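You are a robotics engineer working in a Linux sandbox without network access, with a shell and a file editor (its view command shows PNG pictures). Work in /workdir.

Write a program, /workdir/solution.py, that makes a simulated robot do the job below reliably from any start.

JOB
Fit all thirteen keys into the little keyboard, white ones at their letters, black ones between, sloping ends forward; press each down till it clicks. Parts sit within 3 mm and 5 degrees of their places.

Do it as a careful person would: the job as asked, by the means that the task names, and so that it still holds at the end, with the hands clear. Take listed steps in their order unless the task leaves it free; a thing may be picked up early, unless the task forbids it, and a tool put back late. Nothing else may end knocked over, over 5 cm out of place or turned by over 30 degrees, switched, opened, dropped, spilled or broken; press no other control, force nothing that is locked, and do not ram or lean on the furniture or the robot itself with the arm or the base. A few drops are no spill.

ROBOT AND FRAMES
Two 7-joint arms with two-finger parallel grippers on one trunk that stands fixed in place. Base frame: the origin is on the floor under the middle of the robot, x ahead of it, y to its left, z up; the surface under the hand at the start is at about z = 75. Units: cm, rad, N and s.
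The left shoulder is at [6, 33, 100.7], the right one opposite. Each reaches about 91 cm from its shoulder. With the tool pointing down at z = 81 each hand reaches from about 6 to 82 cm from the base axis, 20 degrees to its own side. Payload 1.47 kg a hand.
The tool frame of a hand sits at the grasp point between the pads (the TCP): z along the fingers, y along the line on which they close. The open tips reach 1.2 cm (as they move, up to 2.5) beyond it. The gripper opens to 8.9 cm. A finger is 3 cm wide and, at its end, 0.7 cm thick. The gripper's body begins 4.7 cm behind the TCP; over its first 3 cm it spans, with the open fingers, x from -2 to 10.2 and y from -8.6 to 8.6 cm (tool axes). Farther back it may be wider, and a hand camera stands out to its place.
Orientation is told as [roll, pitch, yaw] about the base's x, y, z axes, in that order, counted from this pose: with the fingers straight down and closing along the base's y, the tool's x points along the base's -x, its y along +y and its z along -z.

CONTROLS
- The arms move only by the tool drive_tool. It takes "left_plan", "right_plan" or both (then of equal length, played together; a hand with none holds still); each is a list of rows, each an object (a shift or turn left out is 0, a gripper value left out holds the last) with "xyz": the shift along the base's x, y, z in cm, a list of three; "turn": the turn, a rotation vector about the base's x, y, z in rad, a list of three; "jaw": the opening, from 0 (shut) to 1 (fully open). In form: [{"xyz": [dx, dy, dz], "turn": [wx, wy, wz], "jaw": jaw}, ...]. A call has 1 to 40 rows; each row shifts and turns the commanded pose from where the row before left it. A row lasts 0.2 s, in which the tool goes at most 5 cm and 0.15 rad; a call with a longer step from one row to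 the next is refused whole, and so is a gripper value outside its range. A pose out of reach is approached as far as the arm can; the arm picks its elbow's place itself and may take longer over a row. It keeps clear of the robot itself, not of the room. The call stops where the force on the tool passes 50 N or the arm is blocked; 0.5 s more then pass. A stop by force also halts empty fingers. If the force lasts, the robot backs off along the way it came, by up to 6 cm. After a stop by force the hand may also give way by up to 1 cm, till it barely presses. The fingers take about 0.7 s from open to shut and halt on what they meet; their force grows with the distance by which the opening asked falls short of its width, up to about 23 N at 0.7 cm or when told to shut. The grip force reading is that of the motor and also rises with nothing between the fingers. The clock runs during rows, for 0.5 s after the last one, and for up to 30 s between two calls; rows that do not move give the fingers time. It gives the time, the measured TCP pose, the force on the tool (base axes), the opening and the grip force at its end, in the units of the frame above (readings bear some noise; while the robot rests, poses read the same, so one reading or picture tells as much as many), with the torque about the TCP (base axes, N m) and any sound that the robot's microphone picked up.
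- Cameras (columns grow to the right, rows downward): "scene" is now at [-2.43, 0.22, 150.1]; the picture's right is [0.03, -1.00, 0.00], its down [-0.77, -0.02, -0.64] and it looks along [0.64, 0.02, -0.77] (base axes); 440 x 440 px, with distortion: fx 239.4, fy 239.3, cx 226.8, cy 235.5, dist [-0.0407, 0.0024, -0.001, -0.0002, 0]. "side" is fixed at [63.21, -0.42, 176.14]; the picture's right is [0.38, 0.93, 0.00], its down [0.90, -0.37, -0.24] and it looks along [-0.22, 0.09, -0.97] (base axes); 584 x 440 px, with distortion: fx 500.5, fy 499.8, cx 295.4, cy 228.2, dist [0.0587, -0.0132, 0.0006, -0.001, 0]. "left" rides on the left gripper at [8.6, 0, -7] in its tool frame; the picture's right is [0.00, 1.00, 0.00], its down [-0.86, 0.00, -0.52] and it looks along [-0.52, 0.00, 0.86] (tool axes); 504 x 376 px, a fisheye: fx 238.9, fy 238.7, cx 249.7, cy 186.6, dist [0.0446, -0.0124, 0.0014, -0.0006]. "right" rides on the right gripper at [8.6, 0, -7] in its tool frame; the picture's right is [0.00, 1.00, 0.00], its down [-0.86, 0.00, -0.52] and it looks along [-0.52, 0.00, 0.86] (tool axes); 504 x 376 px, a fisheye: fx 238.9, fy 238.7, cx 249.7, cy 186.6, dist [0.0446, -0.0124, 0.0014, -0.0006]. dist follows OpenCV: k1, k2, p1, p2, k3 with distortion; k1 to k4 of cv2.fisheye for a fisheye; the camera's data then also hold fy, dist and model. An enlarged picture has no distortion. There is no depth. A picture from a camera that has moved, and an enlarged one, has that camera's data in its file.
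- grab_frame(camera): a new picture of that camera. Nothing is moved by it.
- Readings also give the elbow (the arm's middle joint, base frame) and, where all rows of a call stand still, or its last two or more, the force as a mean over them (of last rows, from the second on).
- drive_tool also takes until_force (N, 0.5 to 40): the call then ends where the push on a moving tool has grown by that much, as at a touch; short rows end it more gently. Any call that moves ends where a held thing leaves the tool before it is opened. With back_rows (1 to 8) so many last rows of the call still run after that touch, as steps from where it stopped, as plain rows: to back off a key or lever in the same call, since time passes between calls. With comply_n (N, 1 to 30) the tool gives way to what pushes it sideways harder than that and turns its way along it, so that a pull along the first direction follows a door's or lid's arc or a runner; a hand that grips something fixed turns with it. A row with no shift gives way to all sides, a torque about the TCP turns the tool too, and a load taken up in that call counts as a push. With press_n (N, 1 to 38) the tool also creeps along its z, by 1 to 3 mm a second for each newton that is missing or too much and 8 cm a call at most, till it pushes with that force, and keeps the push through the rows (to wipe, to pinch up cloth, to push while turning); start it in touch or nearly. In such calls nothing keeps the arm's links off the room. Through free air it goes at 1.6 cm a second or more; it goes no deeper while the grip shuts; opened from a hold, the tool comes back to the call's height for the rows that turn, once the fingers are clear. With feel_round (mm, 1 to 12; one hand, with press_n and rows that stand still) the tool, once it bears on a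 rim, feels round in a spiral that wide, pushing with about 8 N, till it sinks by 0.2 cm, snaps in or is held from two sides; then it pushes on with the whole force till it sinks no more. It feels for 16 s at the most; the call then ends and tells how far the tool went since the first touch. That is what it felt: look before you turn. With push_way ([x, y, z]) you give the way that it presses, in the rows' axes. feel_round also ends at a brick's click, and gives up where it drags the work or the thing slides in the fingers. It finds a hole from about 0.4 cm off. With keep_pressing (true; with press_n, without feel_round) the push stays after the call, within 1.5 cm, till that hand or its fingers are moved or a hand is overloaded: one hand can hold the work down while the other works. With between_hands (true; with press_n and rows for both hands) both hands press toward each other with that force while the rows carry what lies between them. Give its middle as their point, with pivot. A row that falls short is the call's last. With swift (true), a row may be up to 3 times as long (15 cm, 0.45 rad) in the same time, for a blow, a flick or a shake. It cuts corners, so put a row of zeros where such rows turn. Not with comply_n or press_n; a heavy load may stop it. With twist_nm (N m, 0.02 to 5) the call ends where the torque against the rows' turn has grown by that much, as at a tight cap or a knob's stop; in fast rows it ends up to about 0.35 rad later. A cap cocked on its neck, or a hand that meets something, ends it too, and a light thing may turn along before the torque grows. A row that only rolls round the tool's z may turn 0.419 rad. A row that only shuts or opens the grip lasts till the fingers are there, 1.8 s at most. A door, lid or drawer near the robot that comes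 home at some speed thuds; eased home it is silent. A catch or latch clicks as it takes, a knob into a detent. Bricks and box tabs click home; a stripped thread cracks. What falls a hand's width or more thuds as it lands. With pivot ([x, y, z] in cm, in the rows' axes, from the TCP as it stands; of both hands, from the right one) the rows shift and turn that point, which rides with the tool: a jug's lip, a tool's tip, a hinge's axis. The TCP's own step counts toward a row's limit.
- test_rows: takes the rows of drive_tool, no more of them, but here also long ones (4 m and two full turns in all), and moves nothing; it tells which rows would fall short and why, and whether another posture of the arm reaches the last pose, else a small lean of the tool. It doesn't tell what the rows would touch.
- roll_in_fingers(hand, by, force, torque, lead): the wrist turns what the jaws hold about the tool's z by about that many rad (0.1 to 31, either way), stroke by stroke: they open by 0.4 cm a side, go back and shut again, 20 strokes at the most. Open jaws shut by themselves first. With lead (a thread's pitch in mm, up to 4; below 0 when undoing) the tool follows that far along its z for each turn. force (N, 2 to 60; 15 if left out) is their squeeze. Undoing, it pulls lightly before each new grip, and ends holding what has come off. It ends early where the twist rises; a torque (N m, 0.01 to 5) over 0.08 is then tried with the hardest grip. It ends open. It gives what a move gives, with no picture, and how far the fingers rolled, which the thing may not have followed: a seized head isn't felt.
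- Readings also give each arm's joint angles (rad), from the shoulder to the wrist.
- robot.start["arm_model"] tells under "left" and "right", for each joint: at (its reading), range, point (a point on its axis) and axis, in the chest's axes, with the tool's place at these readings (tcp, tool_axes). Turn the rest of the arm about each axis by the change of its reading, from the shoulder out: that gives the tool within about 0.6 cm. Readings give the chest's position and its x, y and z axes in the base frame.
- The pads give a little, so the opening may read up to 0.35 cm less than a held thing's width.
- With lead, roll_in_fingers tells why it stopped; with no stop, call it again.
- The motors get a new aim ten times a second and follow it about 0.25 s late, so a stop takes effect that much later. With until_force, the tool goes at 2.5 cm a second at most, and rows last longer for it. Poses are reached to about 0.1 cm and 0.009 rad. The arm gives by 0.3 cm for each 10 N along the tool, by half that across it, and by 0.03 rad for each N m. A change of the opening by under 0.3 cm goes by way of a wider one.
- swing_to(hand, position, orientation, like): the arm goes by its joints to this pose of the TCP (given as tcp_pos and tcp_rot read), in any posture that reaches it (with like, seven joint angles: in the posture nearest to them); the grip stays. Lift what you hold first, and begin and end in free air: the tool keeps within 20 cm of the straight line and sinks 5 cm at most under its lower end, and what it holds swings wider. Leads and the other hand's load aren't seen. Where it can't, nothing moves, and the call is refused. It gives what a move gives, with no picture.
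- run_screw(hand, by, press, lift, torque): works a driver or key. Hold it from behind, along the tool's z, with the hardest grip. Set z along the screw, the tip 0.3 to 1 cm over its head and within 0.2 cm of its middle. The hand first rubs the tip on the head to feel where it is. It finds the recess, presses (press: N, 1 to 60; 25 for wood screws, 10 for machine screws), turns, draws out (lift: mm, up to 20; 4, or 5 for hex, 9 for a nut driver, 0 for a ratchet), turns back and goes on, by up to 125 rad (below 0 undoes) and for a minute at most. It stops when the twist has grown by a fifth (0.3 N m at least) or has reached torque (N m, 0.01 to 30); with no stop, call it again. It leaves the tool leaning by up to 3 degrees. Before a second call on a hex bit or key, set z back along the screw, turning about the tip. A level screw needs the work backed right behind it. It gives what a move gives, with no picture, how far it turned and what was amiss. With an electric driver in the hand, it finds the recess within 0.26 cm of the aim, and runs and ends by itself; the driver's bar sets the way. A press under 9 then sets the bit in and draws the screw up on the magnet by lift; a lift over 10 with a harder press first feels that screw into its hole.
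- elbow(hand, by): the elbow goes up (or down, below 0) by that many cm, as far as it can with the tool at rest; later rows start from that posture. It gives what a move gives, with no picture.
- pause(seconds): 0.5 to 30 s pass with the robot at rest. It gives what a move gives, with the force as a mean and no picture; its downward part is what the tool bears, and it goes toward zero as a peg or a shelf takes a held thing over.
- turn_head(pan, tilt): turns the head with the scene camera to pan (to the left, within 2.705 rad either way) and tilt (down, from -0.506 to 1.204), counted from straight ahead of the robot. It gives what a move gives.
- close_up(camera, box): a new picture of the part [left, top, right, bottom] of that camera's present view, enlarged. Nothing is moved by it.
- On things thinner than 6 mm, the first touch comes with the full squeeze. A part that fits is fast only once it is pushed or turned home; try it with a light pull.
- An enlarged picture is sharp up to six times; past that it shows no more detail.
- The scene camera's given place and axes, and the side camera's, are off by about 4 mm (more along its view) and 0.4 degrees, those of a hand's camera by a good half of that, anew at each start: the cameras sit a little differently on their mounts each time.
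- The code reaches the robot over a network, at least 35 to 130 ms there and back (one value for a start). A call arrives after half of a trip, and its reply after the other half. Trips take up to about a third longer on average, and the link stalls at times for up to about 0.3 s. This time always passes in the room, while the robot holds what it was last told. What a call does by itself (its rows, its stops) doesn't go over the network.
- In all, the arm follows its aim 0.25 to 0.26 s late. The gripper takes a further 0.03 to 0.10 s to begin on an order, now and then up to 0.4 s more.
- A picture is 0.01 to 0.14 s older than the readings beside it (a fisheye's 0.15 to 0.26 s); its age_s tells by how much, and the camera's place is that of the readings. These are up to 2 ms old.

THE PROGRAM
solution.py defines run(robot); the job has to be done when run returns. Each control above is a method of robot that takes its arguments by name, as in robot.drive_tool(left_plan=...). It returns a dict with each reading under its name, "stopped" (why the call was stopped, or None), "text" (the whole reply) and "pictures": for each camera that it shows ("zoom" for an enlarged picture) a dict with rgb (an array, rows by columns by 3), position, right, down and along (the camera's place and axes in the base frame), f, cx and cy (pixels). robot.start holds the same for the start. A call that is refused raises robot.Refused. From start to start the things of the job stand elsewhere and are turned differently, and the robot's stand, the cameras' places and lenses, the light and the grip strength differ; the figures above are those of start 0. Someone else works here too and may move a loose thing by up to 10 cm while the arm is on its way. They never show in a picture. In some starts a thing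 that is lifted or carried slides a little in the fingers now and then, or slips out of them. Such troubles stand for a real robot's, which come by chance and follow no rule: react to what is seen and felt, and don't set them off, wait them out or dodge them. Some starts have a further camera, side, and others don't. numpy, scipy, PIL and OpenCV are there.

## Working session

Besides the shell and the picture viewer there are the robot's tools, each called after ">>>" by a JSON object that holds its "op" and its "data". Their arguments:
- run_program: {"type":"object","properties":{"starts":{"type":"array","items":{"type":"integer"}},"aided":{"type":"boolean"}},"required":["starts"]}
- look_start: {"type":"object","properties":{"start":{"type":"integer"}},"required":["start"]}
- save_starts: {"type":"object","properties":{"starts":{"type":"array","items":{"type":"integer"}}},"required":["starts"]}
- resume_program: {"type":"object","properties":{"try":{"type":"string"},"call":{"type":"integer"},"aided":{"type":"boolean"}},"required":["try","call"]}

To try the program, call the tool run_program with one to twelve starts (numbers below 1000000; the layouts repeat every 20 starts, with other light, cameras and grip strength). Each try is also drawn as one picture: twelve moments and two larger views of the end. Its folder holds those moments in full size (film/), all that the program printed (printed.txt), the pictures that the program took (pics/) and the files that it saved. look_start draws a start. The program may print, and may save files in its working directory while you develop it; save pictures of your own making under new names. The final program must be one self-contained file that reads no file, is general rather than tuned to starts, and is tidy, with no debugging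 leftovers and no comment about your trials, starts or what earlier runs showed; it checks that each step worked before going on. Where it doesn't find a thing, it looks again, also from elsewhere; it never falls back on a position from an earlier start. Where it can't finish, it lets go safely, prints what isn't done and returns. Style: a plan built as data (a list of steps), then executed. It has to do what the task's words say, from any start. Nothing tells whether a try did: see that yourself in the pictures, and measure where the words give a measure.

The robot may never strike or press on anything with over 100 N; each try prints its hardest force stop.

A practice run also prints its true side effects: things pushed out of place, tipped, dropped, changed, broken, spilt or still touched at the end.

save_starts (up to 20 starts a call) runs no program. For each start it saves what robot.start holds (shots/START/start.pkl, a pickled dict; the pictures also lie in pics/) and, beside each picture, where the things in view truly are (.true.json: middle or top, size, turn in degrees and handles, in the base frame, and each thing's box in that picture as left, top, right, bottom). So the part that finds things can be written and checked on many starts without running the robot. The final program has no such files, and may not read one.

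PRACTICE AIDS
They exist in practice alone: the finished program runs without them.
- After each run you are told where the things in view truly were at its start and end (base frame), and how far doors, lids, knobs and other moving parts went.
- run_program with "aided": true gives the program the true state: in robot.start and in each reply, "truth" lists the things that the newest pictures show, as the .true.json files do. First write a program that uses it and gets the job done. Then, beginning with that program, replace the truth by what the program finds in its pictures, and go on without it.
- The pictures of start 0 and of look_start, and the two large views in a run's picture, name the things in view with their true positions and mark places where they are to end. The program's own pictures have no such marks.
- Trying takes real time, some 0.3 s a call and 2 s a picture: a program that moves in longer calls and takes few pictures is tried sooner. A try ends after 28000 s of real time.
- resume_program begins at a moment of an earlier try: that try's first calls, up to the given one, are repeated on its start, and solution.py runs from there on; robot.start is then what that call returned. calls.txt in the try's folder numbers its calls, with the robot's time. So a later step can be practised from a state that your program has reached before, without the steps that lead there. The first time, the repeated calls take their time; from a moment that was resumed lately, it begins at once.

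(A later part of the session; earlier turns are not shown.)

View /workdir/view/a.png

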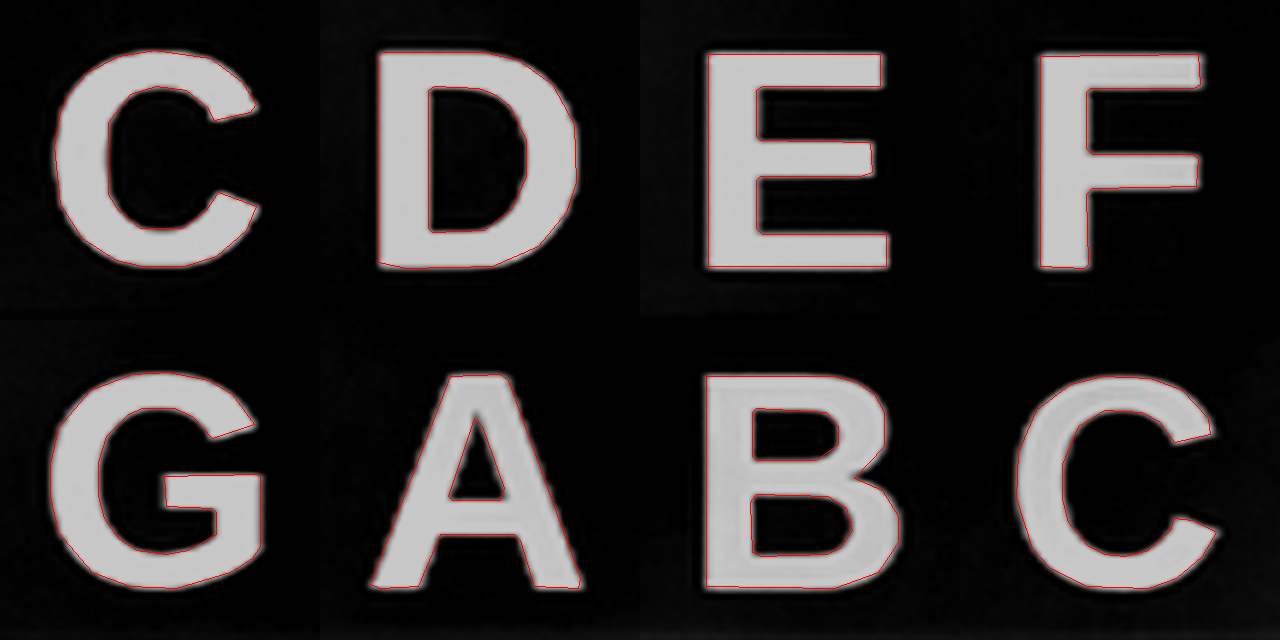

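```bash
cd /workdir && ls -la && cat explib.py geo.py && cat edge0.py && cat truth_tab.py mont.py
```

```text
total 96
drwxr-xr-x  7 agent agent 4096 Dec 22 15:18 .
drwxr-xr-x 22 root  root  4096 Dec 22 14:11 ..
-rw-r--r--  1 agent agent 1746 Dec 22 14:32 ba1.py
-rw-r--r--  1 agent agent 4057 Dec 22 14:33 edge0.py
-rw-r--r--  1 agent agent 1901 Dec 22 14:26 explib.py
-rw-r--r--  1 agent agent  996 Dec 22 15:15 fitb.py
-rw-r--r--  1 agent agent 1826 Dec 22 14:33 fitkb.py
-rw-r--r--  1 agent agent 1090 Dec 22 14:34 fitkb2.py
-rw-r--r--  1 agent agent  996 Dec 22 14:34 fitunder.py
-rw-r--r--  1 agent agent 1078 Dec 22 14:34 fitw.py
-rw-r--r--  1 agent agent  176 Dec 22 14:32 fix0.npy
-rw-r--r--  1 agent agent 1562 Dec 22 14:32 geo.py
-rw-r--r--  1 agent agent 1836 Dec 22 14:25 kin.py
-rw-r--r--  1 agent agent 1660 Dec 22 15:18 letters.py
-rw-r--r--  1 agent agent  768 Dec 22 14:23 mont.py
drwxr-xr-x  2 agent agent 4096 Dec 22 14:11 pics
drwxr-xr-x  6 agent agent 4096 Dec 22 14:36 runs
drwxr-xr-x 22 agent agent 4096 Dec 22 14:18 shots
-rw-r--r--  1 agent agent 4852 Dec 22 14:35 solution.py
drwxr-xr-x  3 agent agent 4096 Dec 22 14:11 start0
-rw-r--r--  1 agent agent 1723 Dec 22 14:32 sweep.py
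-rw-r--r--  1 agent agent  809 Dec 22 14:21 truth_tab.py
drwxr-xr-x  2 agent agent 4096 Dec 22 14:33 view
import numpy as np, pickle, cv2, time
from scipy.spatial.transform import Rotation as Rot
R0=np.diag([-1.,1.,-1.])
np.set_printoptions(precision=3,suppress=True,linewidth=200)
def rpy(r,p,y): return Rot.from_euler('xyz',[r,p,y]).as_matrix()@R0
class Arm:
    def __init__(s,robot):
        s.r=robot; s.last=robot.start; s.n=0
    def pose(s,h):
        return np.array(s.last[h+'_tcp_pos'],float), rpy(*s.last[h+'_tcp_rot'])
    def show(s,h,tag=''):
        r=s.last
        extra=[l for l in r['text'].split('\n') if not any(l.startswith(k) for k in ('time','left_','right_','chest','head','left joints allow','right joints allow'))]
        print(tag,'t',r['time'],r[h+'_tcp_pos'],r[h+'_tcp_rot'],'F',r[h+'_wrist_force'],'T',r[h+'_wrist_torque'],'w',r[h+'_gripper_width'],r[h+'_gripper_force'],'q',r[h+'_joint angles'],'el',r[h+'_elbow'][2],r['stopped'],extra)
    def rows(s,h,rows,**kw):
        s.last=s.r.drive_tool(**{h+'_plan':rows},**kw); return s.last
    def move(s,h,p,R=None,jaw=None,step=4.0,still=2,**kw):
        p0,Rc=s.pose(h)
        if R is None: R=Rc
        d=np.array(p,float)-p0; w=Rot.from_matrix(R@Rc.T).as_rotvec()
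        n=max(1,int(np.ceil(max(np.linalg.norm(d)/step,np.linalg.norm(w)/0.14))))
        rows=[{'xyz':(d/n).tolist(),'turn':(w/n).tolist()} for i in range(n)]+[{'xyz':[0,0,0]}]*still
        if jaw is not None: rows[0]['jaw']=jaw
        while rows:
            s.last=s.r.drive_tool(**{h+'_plan':rows[:40]},**kw); rows=rows[40:]
            if s.last['stopped']: break
        return s.last
    def jaw(s,h,w):
        return s.rows(h,[{'jaw':w/8.9},{'xyz':[0,0,0]}])
    def snap(s,cam,name,box=None):
        r=s.r.grab_frame(camera=cam) if box is None else s.r.close_up(camera=cam,box=box)
        pic=list(r['pictures'].values())[0]
        pickle.dump((pic,{k:v for k,v in s.last.items() if k!='pictures'}),open(name+'.pkl','wb'))
        return pic
import numpy as np, pickle, cv2, glob
from scipy.spatial.transform import Rotation as Rot
from scipy.optimize import least_squares
from scipy import ndimage as ndi
np.set_printoptions(precision=3,suppress=True,linewidth=200)
class Cam:
    def __init__(s,pic,fix=np.zeros(6)):
        s.pic=pic; s.rgb=pic['rgb']
        M=np.array([pic['right'],pic['down'],pic['along']]).T
        u,_,vt=np.linalg.svd(M); s.R0=u@vt; s.p0=np.array(pic['position'],float)
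        s.f=np.array([pic['f'],pic.get('fy',pic['f'])]); s.c=np.array([pic['cx'],pic['cy']]); s.k=pic.get('dist'); s.model=pic.get('model')
        s.set(fix)
    def set(s,fix):
        s.R=s.R0@Rot.from_rotvec(fix[3:6]).as_matrix(); s.p=s.p0+s.R0@fix[:3]
    def proj(s,P):
        q=(np.asarray(P)-s.p)@s.R
        if s.model=='fisheye':
            r=np.hypot(q[...,0],q[...,1])+1e-9; t=np.arctan2(r,q[...,2]); k=s.k
            td=t*(1+k[0]*t**2+k[1]*t**4+k[2]*t**6+k[3]*t**8)
            return q[...,:2]*(td/r)[...,None]*s.f+s.c
        return q[...,:2]/q[...,2:]*s.f+s.c
    def ray(s,uv):
        x=(np.asarray(uv,float)-s.c)/s.f
        return np.concatenate([x,np.ones(x.shape[:-1]+(1,))],-1)@s.R.T
    def hit(s,uv,z):
        d=s.ray(uv); return s.p+d*((z-s.p[2])/d[...,2])[...,None]
    def ortho(s,x0,x1,y0,y1,z,res):
        X,Y=np.meshgrid(np.arange(x0,x1,res),np.arange(y0,y1,res),indexing='ij')
        uv=s.proj(np.stack([X,Y,np.full_like(X,z)],-1)).astype(np.float32)
        return cv2.remap(s.rgb,uv[...,0],uv[...,1],cv2.INTER_CUBIC),uv
def load(f): return pickle.load(open(f,'rb'))
from geo import *
def loft_v(rings):
    return np.array([p for x0,x1,y0,y1,z in rings for p in ((x0,y0,z),(x1,y0,z),(x1,y1,z),(x0,y1,z))],float)
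def topo(n):
    faces=[(3,2,1,0),tuple(4*(n-1)+i for i in range(4))]+[(4*k+i,4*k+(i+1)%4,4*k+4+(i+1)%4,4*k+4+i) for k in range(n-1) for i in range(4)]
    ed={}
    for fi,f in enumerate(faces):
        for a,b in zip(f,f[1:]+f[:1]): ed.setdefault((min(a,b),max(a,b)),[]).append(fi)
    return np.array(faces),np.array([k+tuple(v) for k,v in ed.items()])
def planes(V):
    F,E=topo(len(V)//4)
    n=np.cross(V[F[:,2]]-V[F[:,0]],V[F[:,3]]-V[F[:,1]]); n/=np.linalg.norm(n,axis=1)[:,None]
    return n,(n*V[F[:,0]]).sum(1),E
def hits(V,o,d,tmax):
    n,c,_=planes(V); den=d@n.T; t=(c-n@o)/np.where(np.abs(den)<1e-12,1e-12,den)
    t0=np.where(den<0,t,-np.inf).max(1); t1=np.where(den>=0,t,np.inf).min(1)
    return (t0<t1)&(t0<tmax)&(t1>0)
def samples(c,solids,targets,own,step=0.15,end=0.06):
    out=[]
    for si in targets:
        V=solids[si]; n,d,E=planes(V); front=n@c.p>d
        for a,b,f,g in E:
            if front[f]==front[g]: continue
            L=np.linalg.norm(V[b]-V[a])
            if L<2*end+0.02: continue
            k=max(1,int((L-2*end)/step)); 
            for t in (end+(np.arange(k)+.5)*(L-2*end)/k)/L: out.append((si,a,b,t))
    if not out: return None
    S=np.array(out); si,a,b=S[:,:3].T.astype(int); t=S[:,3:]
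    A=np.array([solids[i][j] for i,j in zip(si,a)]); B=np.array([solids[i][j] for i,j in zip(si,b)]); P=A+(B-A)*t
    uv=c.proj(P); T=c.proj(P+(B-A)*1e-3)-uv; T/=np.linalg.norm(T,axis=1)[:,None]; N=np.c_[T[:,1],-T[:,0]]
    cen=c.proj(np.array([solids[i].mean(0) for i in si])); N*=np.sign(((uv-cen)*N).sum(1))[:,None]
    h,w=c.rgb.shape[:2]
    ok=(uv[:,0]>12)&(uv[:,0]<w-12)&(uv[:,1]>12)&(uv[:,1]<h-12)&((P-c.p)@c.R[:,2]>1)
    depth=(P-c.p)@c.R[:,2]
    din=c.ray(uv-2*N); dout=c.ray(uv+3*N)
    for j,V in enumerate(solids):
        ok&=~(hits(V,c.p,din,depth-0.1)&(si!=j))
        ok&=~hits(V,c.p,dout,np.inf if j in own else depth-0.1)
    return si[ok],a[ok],b[ok],t[ok],uv[ok],N[ok]
def measure(img,uv,N,R,sign):
    s=np.arange(-R-2,R+2.01,0.5)
    Q=(uv[:,None]+s[None,:,None]*N[:,None]).astype(np.float32)
    pr=cv2.remap(img,Q[...,0],Q[...,1],cv2.INTER_CUBIC)
    g=sign*(pr[:,4:]-pr[:,:-4]); m=(pr[:,4:]+pr[:,:-4])/2
    sc=g/(m+15)**0.7
    i=np.clip(sc[:,2:-2].argmax(1)+2,2,g.shape[1]-3); r=np.arange(len(i))
    w=np.maximum(np.stack([g[r,i+k] for k in range(-2,3)],1),0)**2+1e-9
    off=s[2:-2][i]+0.5*(w*np.arange(-2,3)).sum(1)/w.sum(1)
    return off,g[r,i]/(m[r,i]+10)
def fit(views,build,x,names,prior=None,Rs=(8,5,3,3),minc=0.2,verbose=True):
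    # views: (cam,img,sign); build(x,k)->solids,targets,own
    x=np.array(x,float); x0=x.copy()
    for R in Rs:
        data=[]
        for k,(c,img,sign) in enumerate(views):
            solids,targets,own=build(x,k); S=samples(c,solids,targets,own)
            if S is None or len(S[0])==0: continue
            si,a,b,t,uv,N=S; off,con=measure(img,uv,N,R,sign); ok=con>minc
            if ok.sum(): data.append((k,si[ok],a[ok],b[ok],t[ok],(uv+N*off[:,None])[ok],N[ok]))
        def res(x):
            r=[]
            for k,si,a,b,t,uv,N in data:
                solids=build(x,k)[0]; o=np.cumsum([0]+[len(v) for v in solids]); V=np.vstack(solids)
                P=V[o[si]+a]*(1-t)+V[o[si]+b]*t
                r.append(((views[k][0].proj(P)-uv)*N).sum(1))
            return np.r_[np.concatenate(r),(x-x0)/(prior if prior is not None else 1)]
        s=least_squares(res,x,loss='cauchy',f_scale=0.7,max_nfev=15); x=s.x
    r=res(x)
    if verbose: print(len(r),'mad px',np.median(np.abs(r)),{n:round(float(v),3) for n,v in zip(names,x)})
    return x,data
def overlay(c,solids,targets,own,gamma=0.6,sc=2):
    im=cv2.resize((255*(c.rgb/255.)**gamma).astype(np.uint8),None,fx=sc,fy=sc,interpolation=cv2.INTER_CUBIC)
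    S=samples(c,solids,targets,own,0.08,0.02)
    if S is not None:
        for u in S[4]: cv2.circle(im,tuple(np.round((u+.5)*sc-.5).astype(int)),1,(255,0,0),-1)
    return im
import json,pickle,sys
def truth(s):
    th={}
    for c in ['scene','left','right','side']:
        try: d=json.load(open(f'shots/{s}/pics/000_{c}.true.json'))
        except Exception as e: continue
        for t in d['things']:
            th[(t['name'],tuple(t.get('centre',t.get('top',[0,0,0]))))]=t
    return th
if __name__=='__main__':
  for s in range(10,20):
    th=truth(s)
    d=pickle.load(open(f'shots/{s}/start.pkl','rb'))
    print('==',s,list(d['pictures']),d['left_tcp_pos'],d['right_tcp_pos'],d['head pan, tilt'])
    for n in sorted(set(k[0] for k in th)):
        print('  ',n,[ (t.get('centre'),t.get('yaw'),t.get('tilt')) if n not in ('long piano key','short piano key') else (t['centre'][0],t['centre'][1],t['yaw']) for k,t in sorted(th.items(),key=lambda kv:kv[0][1][1]) if k[0]==n])
import sys,pickle,numpy as np,cv2
def load(f): return pickle.load(open(f,'rb'))
def mont(files,out,cols=2,gamma=0.6,scale=1):
    ims=[]
    for f in files:
        im=load(f)[0]['rgb'] if f.endswith('.pkl') else cv2.imread(f)[...,::-1]
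        im=(255*(im/255.)**gamma).astype(np.uint8)
        if scale!=1: im=cv2.resize(im,None,fx=scale,fy=scale,interpolation=cv2.INTER_CUBIC)
        ims.append(im)
    h=max(i.shape[0] for i in ims); w=max(i.shape[1] for i in ims)
    rows=(len(ims)+cols-1)//cols
    W=np.zeros((h*rows,w*cols,3),np.uint8)
    for k,i in enumerate(ims):
        W[(k//cols)*h:(k//cols)*h+i.shape[0],(k%cols)*w:(k%cols)*w+i.shape[1]]=i
    cv2.imwrite(out,W[...,::-1])
if __name__=='__main__':
    mont(sys.argv[3:],sys.argv[1],int(sys.argv[2]))
```

```bash
cd /workdir && cat solution.py && ls runs/* | head -150 && cat kin.py
```

```text
import numpy as np, pickle, cv2, time
from scipy.spatial.transform import Rotation as Rot
R0=np.diag([-1.,1.,-1.])
np.set_printoptions(precision=3,suppress=True,linewidth=200)
def rpy(r,p,y): return Rot.from_euler('xyz',[r,p,y]).as_matrix()@R0
class Arm:
    def __init__(s,robot):
        s.r=robot; s.last=robot.start; s.n=0
    def pose(s,h):
        return np.array(s.last[h+'_tcp_pos'],float), rpy(*s.last[h+'_tcp_rot'])
    def show(s,h,tag=''):
        r=s.last
        extra=[l for l in r['text'].split('\n') if not any(l.startswith(k) for k in ('time','left_','right_','chest','head','left joints allow','right joints allow'))]
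        print(tag,'t',r['time'],r[h+'_tcp_pos'],r[h+'_tcp_rot'],'F',r[h+'_wrist_force'],'T',r[h+'_wrist_torque'],'w',r[h+'_gripper_width'],r[h+'_gripper_force'],'q',r[h+'_joint angles'],'el',r[h+'_elbow'][2],r['stopped'],extra)
    def rows(s,h,rows,**kw):
        s.last=s.r.drive_tool(**{h+'_plan':rows},**kw); return s.last
    def move(s,h,p,R=None,jaw=None,step=4.0,still=2,**kw):
        p0,Rc=s.pose(h)
        if R is None: R=Rc
        d=np.array(p,float)-p0; w=Rot.from_matrix(R@Rc.T).as_rotvec()
        n=max(1,int(np.ceil(max(np.linalg.norm(d)/step,np.linalg.norm(w)/0.14))))
        rows=[{'xyz':(d/n).tolist(),'turn':(w/n).tolist()} for i in range(n)]+[{'xyz':[0,0,0]}]*still
        if jaw is not None: rows[0]['jaw']=jaw
        while rows:
            s.last=s.r.drive_tool(**{h+'_plan':rows[:40]},**kw); rows=rows[40:]
            if s.last['stopped']: break
        return s.last
    def jaw(s,h,w):
        return s.rows(h,[{'jaw':w/8.9},{'xyz':[0,0,0]}])
    def snap(s,cam,name,box=None):
        r=s.r.grab_frame(camera=cam) if box is None else s.r.close_up(camera=cam,box=box)
        pic=list(r['pictures'].values())[0]
        pickle.dump((pic,{k:v for k,v in s.last.items() if k!='pictures'}),open(name+'.pkl','wb'))
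        return pic
Z={'xyz':[0,0,0]}
def run(robot):
    a=Arm(robot)
    h='right'
    def brief(tag):
        r=a.last; ex=[l for l in r['text'].split('\n') if not any(l.startswith(k) for k in ('time','left_','right_','chest','head','left joints allow','right joints allow'))]
        print(tag,r['time'],r[h+'_tcp_pos'],r[h+'_tcp_rot'],r[h+'_wrist_force'],r[h+'_wrist_torque'],r[h+'_gripper_width'],[e[:110] for e in ex])
    def exact(p,R,jaw=None,n=2):
        a.move(h,p,R,jaw=jaw)
        for i in range(n):
            q,Q=a.pose(h)
            if np.abs(q-p).max()>0.06 or np.abs(Rot.from_matrix(R@Q.T).as_rotvec()).max()>0.005: a.move(h,p,R)
    a.move('left',[44,35,104])
    a.move(h,[50,0,86],rpy(0,0,0)); brief('q0')
    for ax in range(3):
        for i in range(10):
            d=[0,0,0]; d[ax]=0.025
            a.rows(h,[{'xyz':d},Z]); print('xyz'[ax],a.last[h+'_tcp_pos'],a.last[h+'_tcp_rot'],a.last[h+'_joint angles'])
    for ax in (2,0):
        for i in range(8):
            d=[0,0,0]; d[ax]=-0.002
            a.rows(h,[{'turn':d},Z]); print('r'+'xyz'[ax],a.last[h+'_tcp_pos'],a.last[h+'_tcp_rot'],a.last[h+'_joint angles'])
    # views of black keys
    for k,(p,yaw) in enumerate([([58.5,-19,84],-np.pi/2),([58.5,-24,84],-np.pi/2),([58.5,-19.5,84],-np.pi),([60,-19.5,84],-0.3)]):
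        a.move(h,p,rpy(0,0,yaw)); a.snap(h,f'b{k}',[130,60,370,290])
    for name,pos,yaw,top,d,goal in [('E',np.array([44.675,-13.45]),np.radians(2.1),77.6,0.7,np.array([49.32,6.133])),('K',np.array([58.57,-14.45]),np.radians(-4),78.7,1.3,np.array([50.8,7.533]))]:
        R=rpy(0,0,yaw)
        a.move(h,[pos[0],pos[1],86],R,jaw=3/8.9)
        exact(np.r_[pos,top+2.5-d],R); brief('down')
        a.jaw(h,0); brief('grip'); p,_=a.pose(h); off=(p[:2]-pos)@[np.cos(yaw),np.sin(yaw)]; zk=p[2]-75.8
        a.move(h,[pos[0],pos[1],86],R,step=2)
        a.move(h,[goal[0],goal[1],86],rpy(0,0,0))
        exact(np.r_[goal+[off,0],79.5+zk],rpy(0,0,0)); brief('hover')
        a.snap(h,name+'_hov'); a.snap(h,name+'_hov0',[130,20,370,260]); a.snap(h,name+'_hov1',[180,180,320,330])
        for i in range(22):
            a.rows(h,[{'xyz':[0,0,-0.1]},Z]); brief(f'  h={a.last[h+"_tcp_pos"][2]-zk-77.8:.2f}')
            if a.last[h+'_wrist_force'][2]>6 or (name=='E' and a.last[h+"_tcp_pos"][2]-zk-77.8<0.7): break
        a.jaw(h,1.9); brief('open')
        a.snap(h,name+'_rel',[130,20,370,330])
        p,_=a.pose(h)
        a.move(h,p+[0,0,2.5]); a.jaw(h,0)
        ztop=77.8+top-75.8+2.45
        a.move(h,[p[0]-(0.5 if name=='E' else 0),p[1],ztop+1.3])
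        a.move(h,[p[0]-(0.5 if name=='E' else 0),p[1],ztop-0.5],step=0.1,still=0,until_force=2); brief(f'touch h={a.last[h+"_tcp_pos"][2]-ztop:.2f}')
        for i in range(18):
            a.rows(h,[{'xyz':[0,0,-0.1]},Z,Z]); brief(f'  h={a.last[h+"_tcp_pos"][2]-ztop:.2f}')
            if a.last[h+'_wrist_force'][2]>32: break
        a.move(h,[p[0],p[1],86])
        a.snap(h,name+'_done',[100,20,400,300])
runs/002_start1:
pics

runs/003_start0:
bk_side.pkl
bk_side0.pkl
bk_top.pkl
bk_top0.pkl
calls.txt
film
film.png
kb_front.pkl
kb_front_0.pkl
kb_front_1.pkl
kb_front_2.pkl
kb_front_3.pkl
kb_side.pkl
kb_side_0.pkl
kb_side_1.pkl
kb_side_2.pkl
kb_side_3.pkl
kb_top.pkl
kb_top_0.pkl
kb_top_1.pkl
kb_top_2.pkl
kb_top_3.pkl
pics
printed.txt
solution.py
wk_side.pkl
wk_side0.pkl
wk_top.pkl
wk_top0.pkl
wk_top1.pkl

runs/004_start0:
E_grip.pkl
E_held.pkl
E_pre.pkl
E_scene.pkl
E_under.pkl
E_under0.pkl
E_under1.pkl
E_under2.pkl
K_grip.pkl
K_held.pkl
K_pre.pkl
K_scene.pkl
K_under.pkl
K_under0.pkl
K_under1.pkl
K_under2.pkl
calls.txt
film
film.png
pics
printed.txt
solution.py
v00_0.pkl
v00_1.pkl
v00_2.pkl
v00_3.pkl
v01_0.pkl
v01_1.pkl
v10_0.pkl
v10_1.pkl
v10_2.pkl
v10_3.pkl
v11_0.pkl
v11_1.pkl
v20_0.pkl
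v20_1.pkl
v20_2.pkl
v20_3.pkl
v21_0.pkl
v21_1.pkl
v30_0.pkl
v30_1.pkl
v30_2.pkl
v30_3.pkl
v31_0.pkl
v31_1.pkl

runs/005_start0:
E_done.pkl
E_hov.pkl
E_hov0.pkl
E_hov1.pkl
E_rel.pkl
K_done.pkl
K_hov.pkl
K_hov0.pkl
K_hov1.pkl
K_rel.pkl
b0.pkl
b1.pkl
b2.pkl
b3.pkl
calls.txt
film
film.png
pics
printed.txt
solution.py
import numpy as np, pickle
from scipy.spatial.transform import Rotation as Rot
R0=np.diag([-1.,1.,-1.])
def rpy(r,p,y): return Rot.from_euler('xyz',[r,p,y]).as_matrix()@R0
class Kin:
    def __init__(s,start,h):
        m=start['arm_model'][h]
        s.at=np.array(m['at']); s.rng=np.array(m['range']); s.pt=np.array(m['point'])+start['chest position']; s.ax=np.array(m['axis']); s.ax/=np.linalg.norm(s.ax,axis=1)[:,None]
        s.tcp=np.array(m['tcp'])+start['chest position']; s.R=np.array(m['tool_axes']).T
    def fk(s,q):
        R=np.eye(3); t=np.zeros(3); pts=[];axs=[]
        for i in range(7):
            pts.append(R@s.pt[i]+t); axs.append(R@s.ax[i])
            Ri=Rot.from_rotvec(s.ax[i]*(q[i]-s.at[i])).as_matrix()
            t=t+R@(s.pt[i]-Ri@s.pt[i]); R=R@Ri
        return R@s.tcp+t,R@s.R,np.array(pts),np.array(axs)
if __name__=='__main__':
    st=pickle.load(open('shots/0/start.pkl','rb'))
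    k=Kin(st,'right')
    np.set_printoptions(precision=3,suppress=True)
    for n in ['kb_top','kb_front','kb_side','bk_side','wk_top','bk_top']:
        pic,r=pickle.load(open(f'runs/003_start0/{n}.pkl','rb'))
        p,R,pts,axs=k.fk(r['right_joint angles'])
        Rt=rpy(*r['right_tcp_rot'])
        print(n,p-r['right_tcp_pos'],Rot.from_matrix(R@Rt.T).as_rotvec(),pts[3]-r['right_elbow'], Rt.T@(pic['position']-r['right_tcp_pos']), Rt.T@pic['along'],Rt.T@pic['right'])
    for h in ['left','right']:
        k=Kin(st,h)
        p,R,pts,axs=k.fk(np.zeros(7)); print(p,R,pts,axs,sep='\n')
    for s in range(6):
        st=pickle.load(open(f'shots/{s}/start.pkl','rb'))
        for h in ['left','right']:
            pic=st['pictures'][h]; Rt=rpy(*st[h+'_tcp_rot'])
            print(s,h,Rt.T@(pic['position']-st[h+'_tcp_pos']), Rt.T@pic['along'],Rt.T@pic['right'],pic['f'],pic['fy'],pic['cx'],pic['cy'],pic['dist'])
```

```bash
cd /workdir && python3 mont.py view/m1.png 3 runs/005_start0/E_hov.pkl runs/005_start0/E_hov0.pkl runs/005_start0/E_hov1.pkl runs/005_start0/K_hov.pkl runs/005_start0/K_hov0.pkl runs/005_start0/K_hov1.pkl && cat letters.py fitkb.py fitkb2.py fitw.py fitb.py
```

```text
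from edge0 import *
fix=np.load('fix0.npy')
cams=[Cam(load(f)[0],fix) for f in sorted(glob.glob('runs/003_start0/kb_top_[01].pkl'))+sorted(glob.glob('runs/003_start0/kb_front_[01].pkl'))+sorted(glob.glob('runs/004_start0/v01_?.pkl'))]
SC=0.9973
def W(u,y,z):
    u=u*SC-0.074; v=(y-2)*SC-6.449; yaw=0.002
    return np.stack([49.8+np.sin(yaw)*u+v,3-(u-np.sin(yaw)*v),np.full_like(u,z)],-1)
res=0.01; out={}; tiles=[]
for i,nm in enumerate('CDEFGABC'):
    U,Y=np.meshgrid(np.arange(-0.8,0.8,res),np.arange(-0.13,-1.73,-res))
    acc=[]
    for c in cams:
        uv=c.proj(W(U+(i-3.5)*2.35,Y,77.485)).astype(np.float32)
        if uv.min()<1 or uv.max()>502: continue
        g=cv2.remap(c.rgb[...,1].astype(np.float32),uv[...,0],uv[...,1],cv2.INTER_CUBIC)
        lo,hi=np.percentile(g,[30,93]); acc.append(np.clip((g-lo)/(hi-lo),0,1))
    g=acc[0] if len(acc)==1 else acc[0]
    cen=[(round(float((a*U).sum()/a.sum()),3),round(float((a*Y).sum()/a.sum()),3)) for a in [(a>0.5)*1. for a in acc]]
    m=(g>0.5).astype(np.uint8)
    cs,h=cv2.findContours(m,cv2.RETR_CCOMP,cv2.CHAIN_APPROX_NONE)
    polys=[cv2.approxPolyDP(c,1.7,True)[:,0] for c in cs if len(c)>30]
    ys,xs=np.nonzero(m)
    print(nm,cen,'bbox',U[0,xs.min()].round(2),U[0,xs.max()].round(2),Y[ys.max(),0].round(2),Y[ys.min(),0].round(2))
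    P=[[(int(round(U[0,x]*100)),int(round((Y[y,0]+0.93)*100))) for x,y in p] for p in polys]
    print('   ',P)
    t=cv2.cvtColor(cv2.resize((g*200).astype(np.uint8),None,fx=2,fy=2),cv2.COLOR_GRAY2BGR); cv2.polylines(t,[p*2 for p in polys],True,(0,0,255)); tiles.append(t)
cv2.imwrite('view/a.png',np.vstack([np.hstack(tiles[:4]),np.hstack(tiles[4:])]))
from edge0 import *
files=sorted(glob.glob('runs/004_start0/v?1_?.pkl'))+sorted(glob.glob('runs/003_start0/kb_*_?.pkl'))
fix=np.load('fix0.npy')
cams=[Cam(load(f)[0],fix) for f in files]
names='u0 yaw vw vb vr zb zt w l ch cz pitch'.split()
x0=[-0.08,0,-6.5,-2.3,4.45,77.7,78.7,0.62,0.85,0.12,0.25,2.35]
def W(V,u0=0,yaw=0):
    c,s=np.cos(yaw),np.sin(yaw); u=c*V[:,0]-s*V[:,1]+u0; v=s*V[:,0]+c*V[:,1]
    return np.c_[49.8+v,3-u,V[:,2]]
def build(x,k):
    u0,yaw,vw,vb,vr,zb,zt,w,l,ch,cz,pitch=x
    rear=[-4*pitch+(i+.5)*pitch*7/12 for i in range(12)]+[3.5*pitch]
    P=[((i-3.5)*pitch,vw) for i in range(8)]+[(rear[i],vb) for i in (1,3,6,8,10)]+[(u,vr) for u in rear]
    V=loft_v([(-w/2,w/2,-l/2,l/2,zb),(-w/2,w/2,-l/2,l/2,zt-cz),(-w/2+ch,w/2-ch,-l/2+ch,l/2-ch,zt)])
    S=[W(V+[u,v,0],u0,yaw) for u,v in P]
    return S,range(len(S)),range(len(S))
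views=[(c,c.rgb[...,1].astype(np.float32),-1) for c in cams]
x,d=fit(views,build,x0,names,Rs=(5,3,2))
cv2.imwrite('view/a.png',np.hstack([overlay(cams[k],*build(x,k)) for k in (8,12)])[...,::-1])
names='u0 uo ui vf zt vh vr zh vfront zl'.split()
def build2(x,k):
    u0,uo,ui,vf,zt,vh,vr,zh,vfront,zl=x
    S=[loft_v([(ui,uo,vf,vh,76),(ui,uo,vf,vh,zt)]),loft_v([(-uo,-ui,vf,vh,76),(-uo,-ui,vf,vh,zt)]),loft_v([(-uo,uo,vh,vr,76),(-uo,uo,vh,vr,zh)]),loft_v([(-uo,uo,vfront,vr,76),(-uo,uo,vfront,vr,zl)])]
    return [W(V,u0) for V in S],range(4),range(4)
views=[(c,np.clip(50+2*(c.rgb[...,2].astype(np.float32)-c.rgb[...,0]),0,255),1) for c in cams+[Cam(load(f)[0],fix) for f in sorted(glob.glob('runs/004_start0/v?0_?.pkl'))]]
x,d=fit(views,build2,[-0.08,11.1,9.5,-8.4,79,5.7,10.5,79.8,-10.4,77.45],names,Rs=(10,5,3))
cv2.imwrite('view/b.png',np.vstack([np.hstack([overlay(cams[k],*build2(x,k),sc=1) for k in ks]) for ks in [(0,1,2,3),(4,5,6,7),(12,13,16,17)]])[...,::-1])
from edge0 import *
files=sorted(glob.glob('runs/004_start0/v?1_?.pkl'))+sorted(glob.glob('runs/003_start0/kb_*_?.pkl'))
fix=np.load('fix0.npy')
cams=[Cam(load(f)[0],fix) for f in files]
names='yaw vw vb vr zb zt w l ch cz'.split()+[f'w{i}' for i in range(8)]+[f'b{i}' for i in range(5)]+[f'r{i}' for i in range(13)]
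p=2.35
rear=[-4*p+(i+.5)*p*3/5 for i in range(5)]+[-p+(i+.5)*p*4/7 for i in range(7)]+[3.5*p]
nom=np.array([(i-3.5)*p for i in range(8)]+[rear[i] for i in (1,3,6,8,10)]+rear)
x0=[0,-6.44,-2.26,4.32,77.75,78.87,0.6,0.8,0.12,0.25]+list(nom-0.07)
def W(V,u0=0,yaw=0):
    c,s=np.cos(yaw),np.sin(yaw); u=c*V[:,0]-s*V[:,1]+u0; v=s*V[:,0]+c*V[:,1]
    return np.c_[49.8+v,3-u,V[:,2]]
def build(x,k):
    yaw,vw,vb,vr,zb,zt,w,l,ch,cz=x[:10]
    P=zip(x[10:],[vw]*8+[vb]*5+[vr]*13)
    V=loft_v([(-w/2,w/2,-l/2,l/2,zb),(-w/2,w/2,-l/2,l/2,zt-cz),(-w/2+ch,w/2-ch,-l/2+ch,l/2-ch,zt)])
    S=[W(V+[u,v,0],0,yaw) for u,v in P]
    return S,range(len(S)),range(len(S))
views=[(c,c.rgb[...,1].astype(np.float32),-1) for c in cams]
x,d=fit(views,build,x0,names,Rs=(4,2))
print(x[10:]-nom)
from edge0 import *
fix=np.load('fix0.npy')
R='runs/003_start0/'
cams=[Cam(load(f)[0],fix) for f in [R+'wk_top0.pkl',R+'wk_top1.pkl','runs/004_start0/v01_0.pkl']]
p=2.35
rear=[-4*p+(i+.5)*p*3/5 for i in range(5)]+[-p+(i+.5)*p*4/7 for i in range(7)]+[3.5*p]
def place(V,x,y,yaw,z=75.8):
    c,s=np.cos(yaw),np.sin(yaw); return np.c_[x+c*V[:,0]-s*V[:,1],y+s*V[:,0]+c*V[:,1],z+V[:,2]]
names='x y yaw hw t0 t1 L hl H'.split()
for nm,i,k,tw,pos in [('E',2,4,1.31,(43.6,-13,-88)),('C',0,0,1.31,(43.6,-24,-86)),('G',4,7,1.24,(43.6,-29.5,-92))]:
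    tc=rear[k]-(i-3.5)*p
    def build(x,k):
        X,Y,yaw,hw,t0,t1,L,hl,H=x
        S=[loft_v([(-hw/2,hw/2,-L/2,-L/2+hl,z) for z in (0,H)]),loft_v([(t0,t1,-L/2+hl-0.01,L/2,z) for z in (0,H)])]
        return [place(V,X,Y,yaw) for V in S],[0,1],[0,1]
    views=[(c,c.rgb[...,0].astype(np.float32),-1) for c in cams]
    print(nm,'nominal tail',tc-tw/2,tc+tw/2)
    x,d=fit(views,build,[pos[0],pos[1],np.radians(pos[2]),2.25,tc-tw/2,tc+tw/2,14,4.8,1.8],names,Rs=(10,5,3),prior=np.array([1,1,1,1,1,1,1,1,.001]))
    print(np.degrees(x[2]))
from edge0 import *
fix=np.load('fix0.npy')
cams=[Cam(load(f)[0],fix) for f in sorted(glob.glob('runs/005_start0/b?.pkl'))+['runs/003_start0/bk_top0.pkl']]
def place(V,x,y,yaw,z=75.8):
    c,s=np.cos(yaw),np.sin(yaw); return np.c_[x+c*V[:,0]-s*V[:,1],y+s*V[:,0]+c*V[:,1],z+V[:,2]]
names='z0 w L hm H wt sf sr x1 y1 a1 x2 y2 a2 x3 y3 a3'.split()
def build(x,k):
    z0,w,L,hm,H,wt,sf,sr=x[:8]
    V=loft_v([(-w/2,w/2,-L/2,L/2,0),(-w/2,w/2,-L/2,L/2,hm),(-wt/2,wt/2,-L/2+sf,L/2-sr,H)])
    return [place(V,*x[8+3*i:11+3*i],z0) for i in range(3)],range(3),range(3)
views=[(c,c.rgb[...,2].astype(np.float32),1) for c in cams]
x0=[75.8,1.22,9.05,1.9,2.9,1.0,0.5,0.0, 58.55,-14.45,np.radians(-94),58.55,-19.45,np.radians(-87),58.55,-24.45,np.radians(-92)]
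x,d=fit(views,build,x0,names,Rs=(8,5,3,3,2),minc=0.08)
ims=[]
for k in range(4):
    im=overlay(cams[k],*build(x,k),gamma=0.5); ims.append(im[100:900,100:900])
cv2.imwrite('view/a.png',np.vstack([np.hstack(ims[:2]),np.hstack(ims[2:])])[...,::-1])
```

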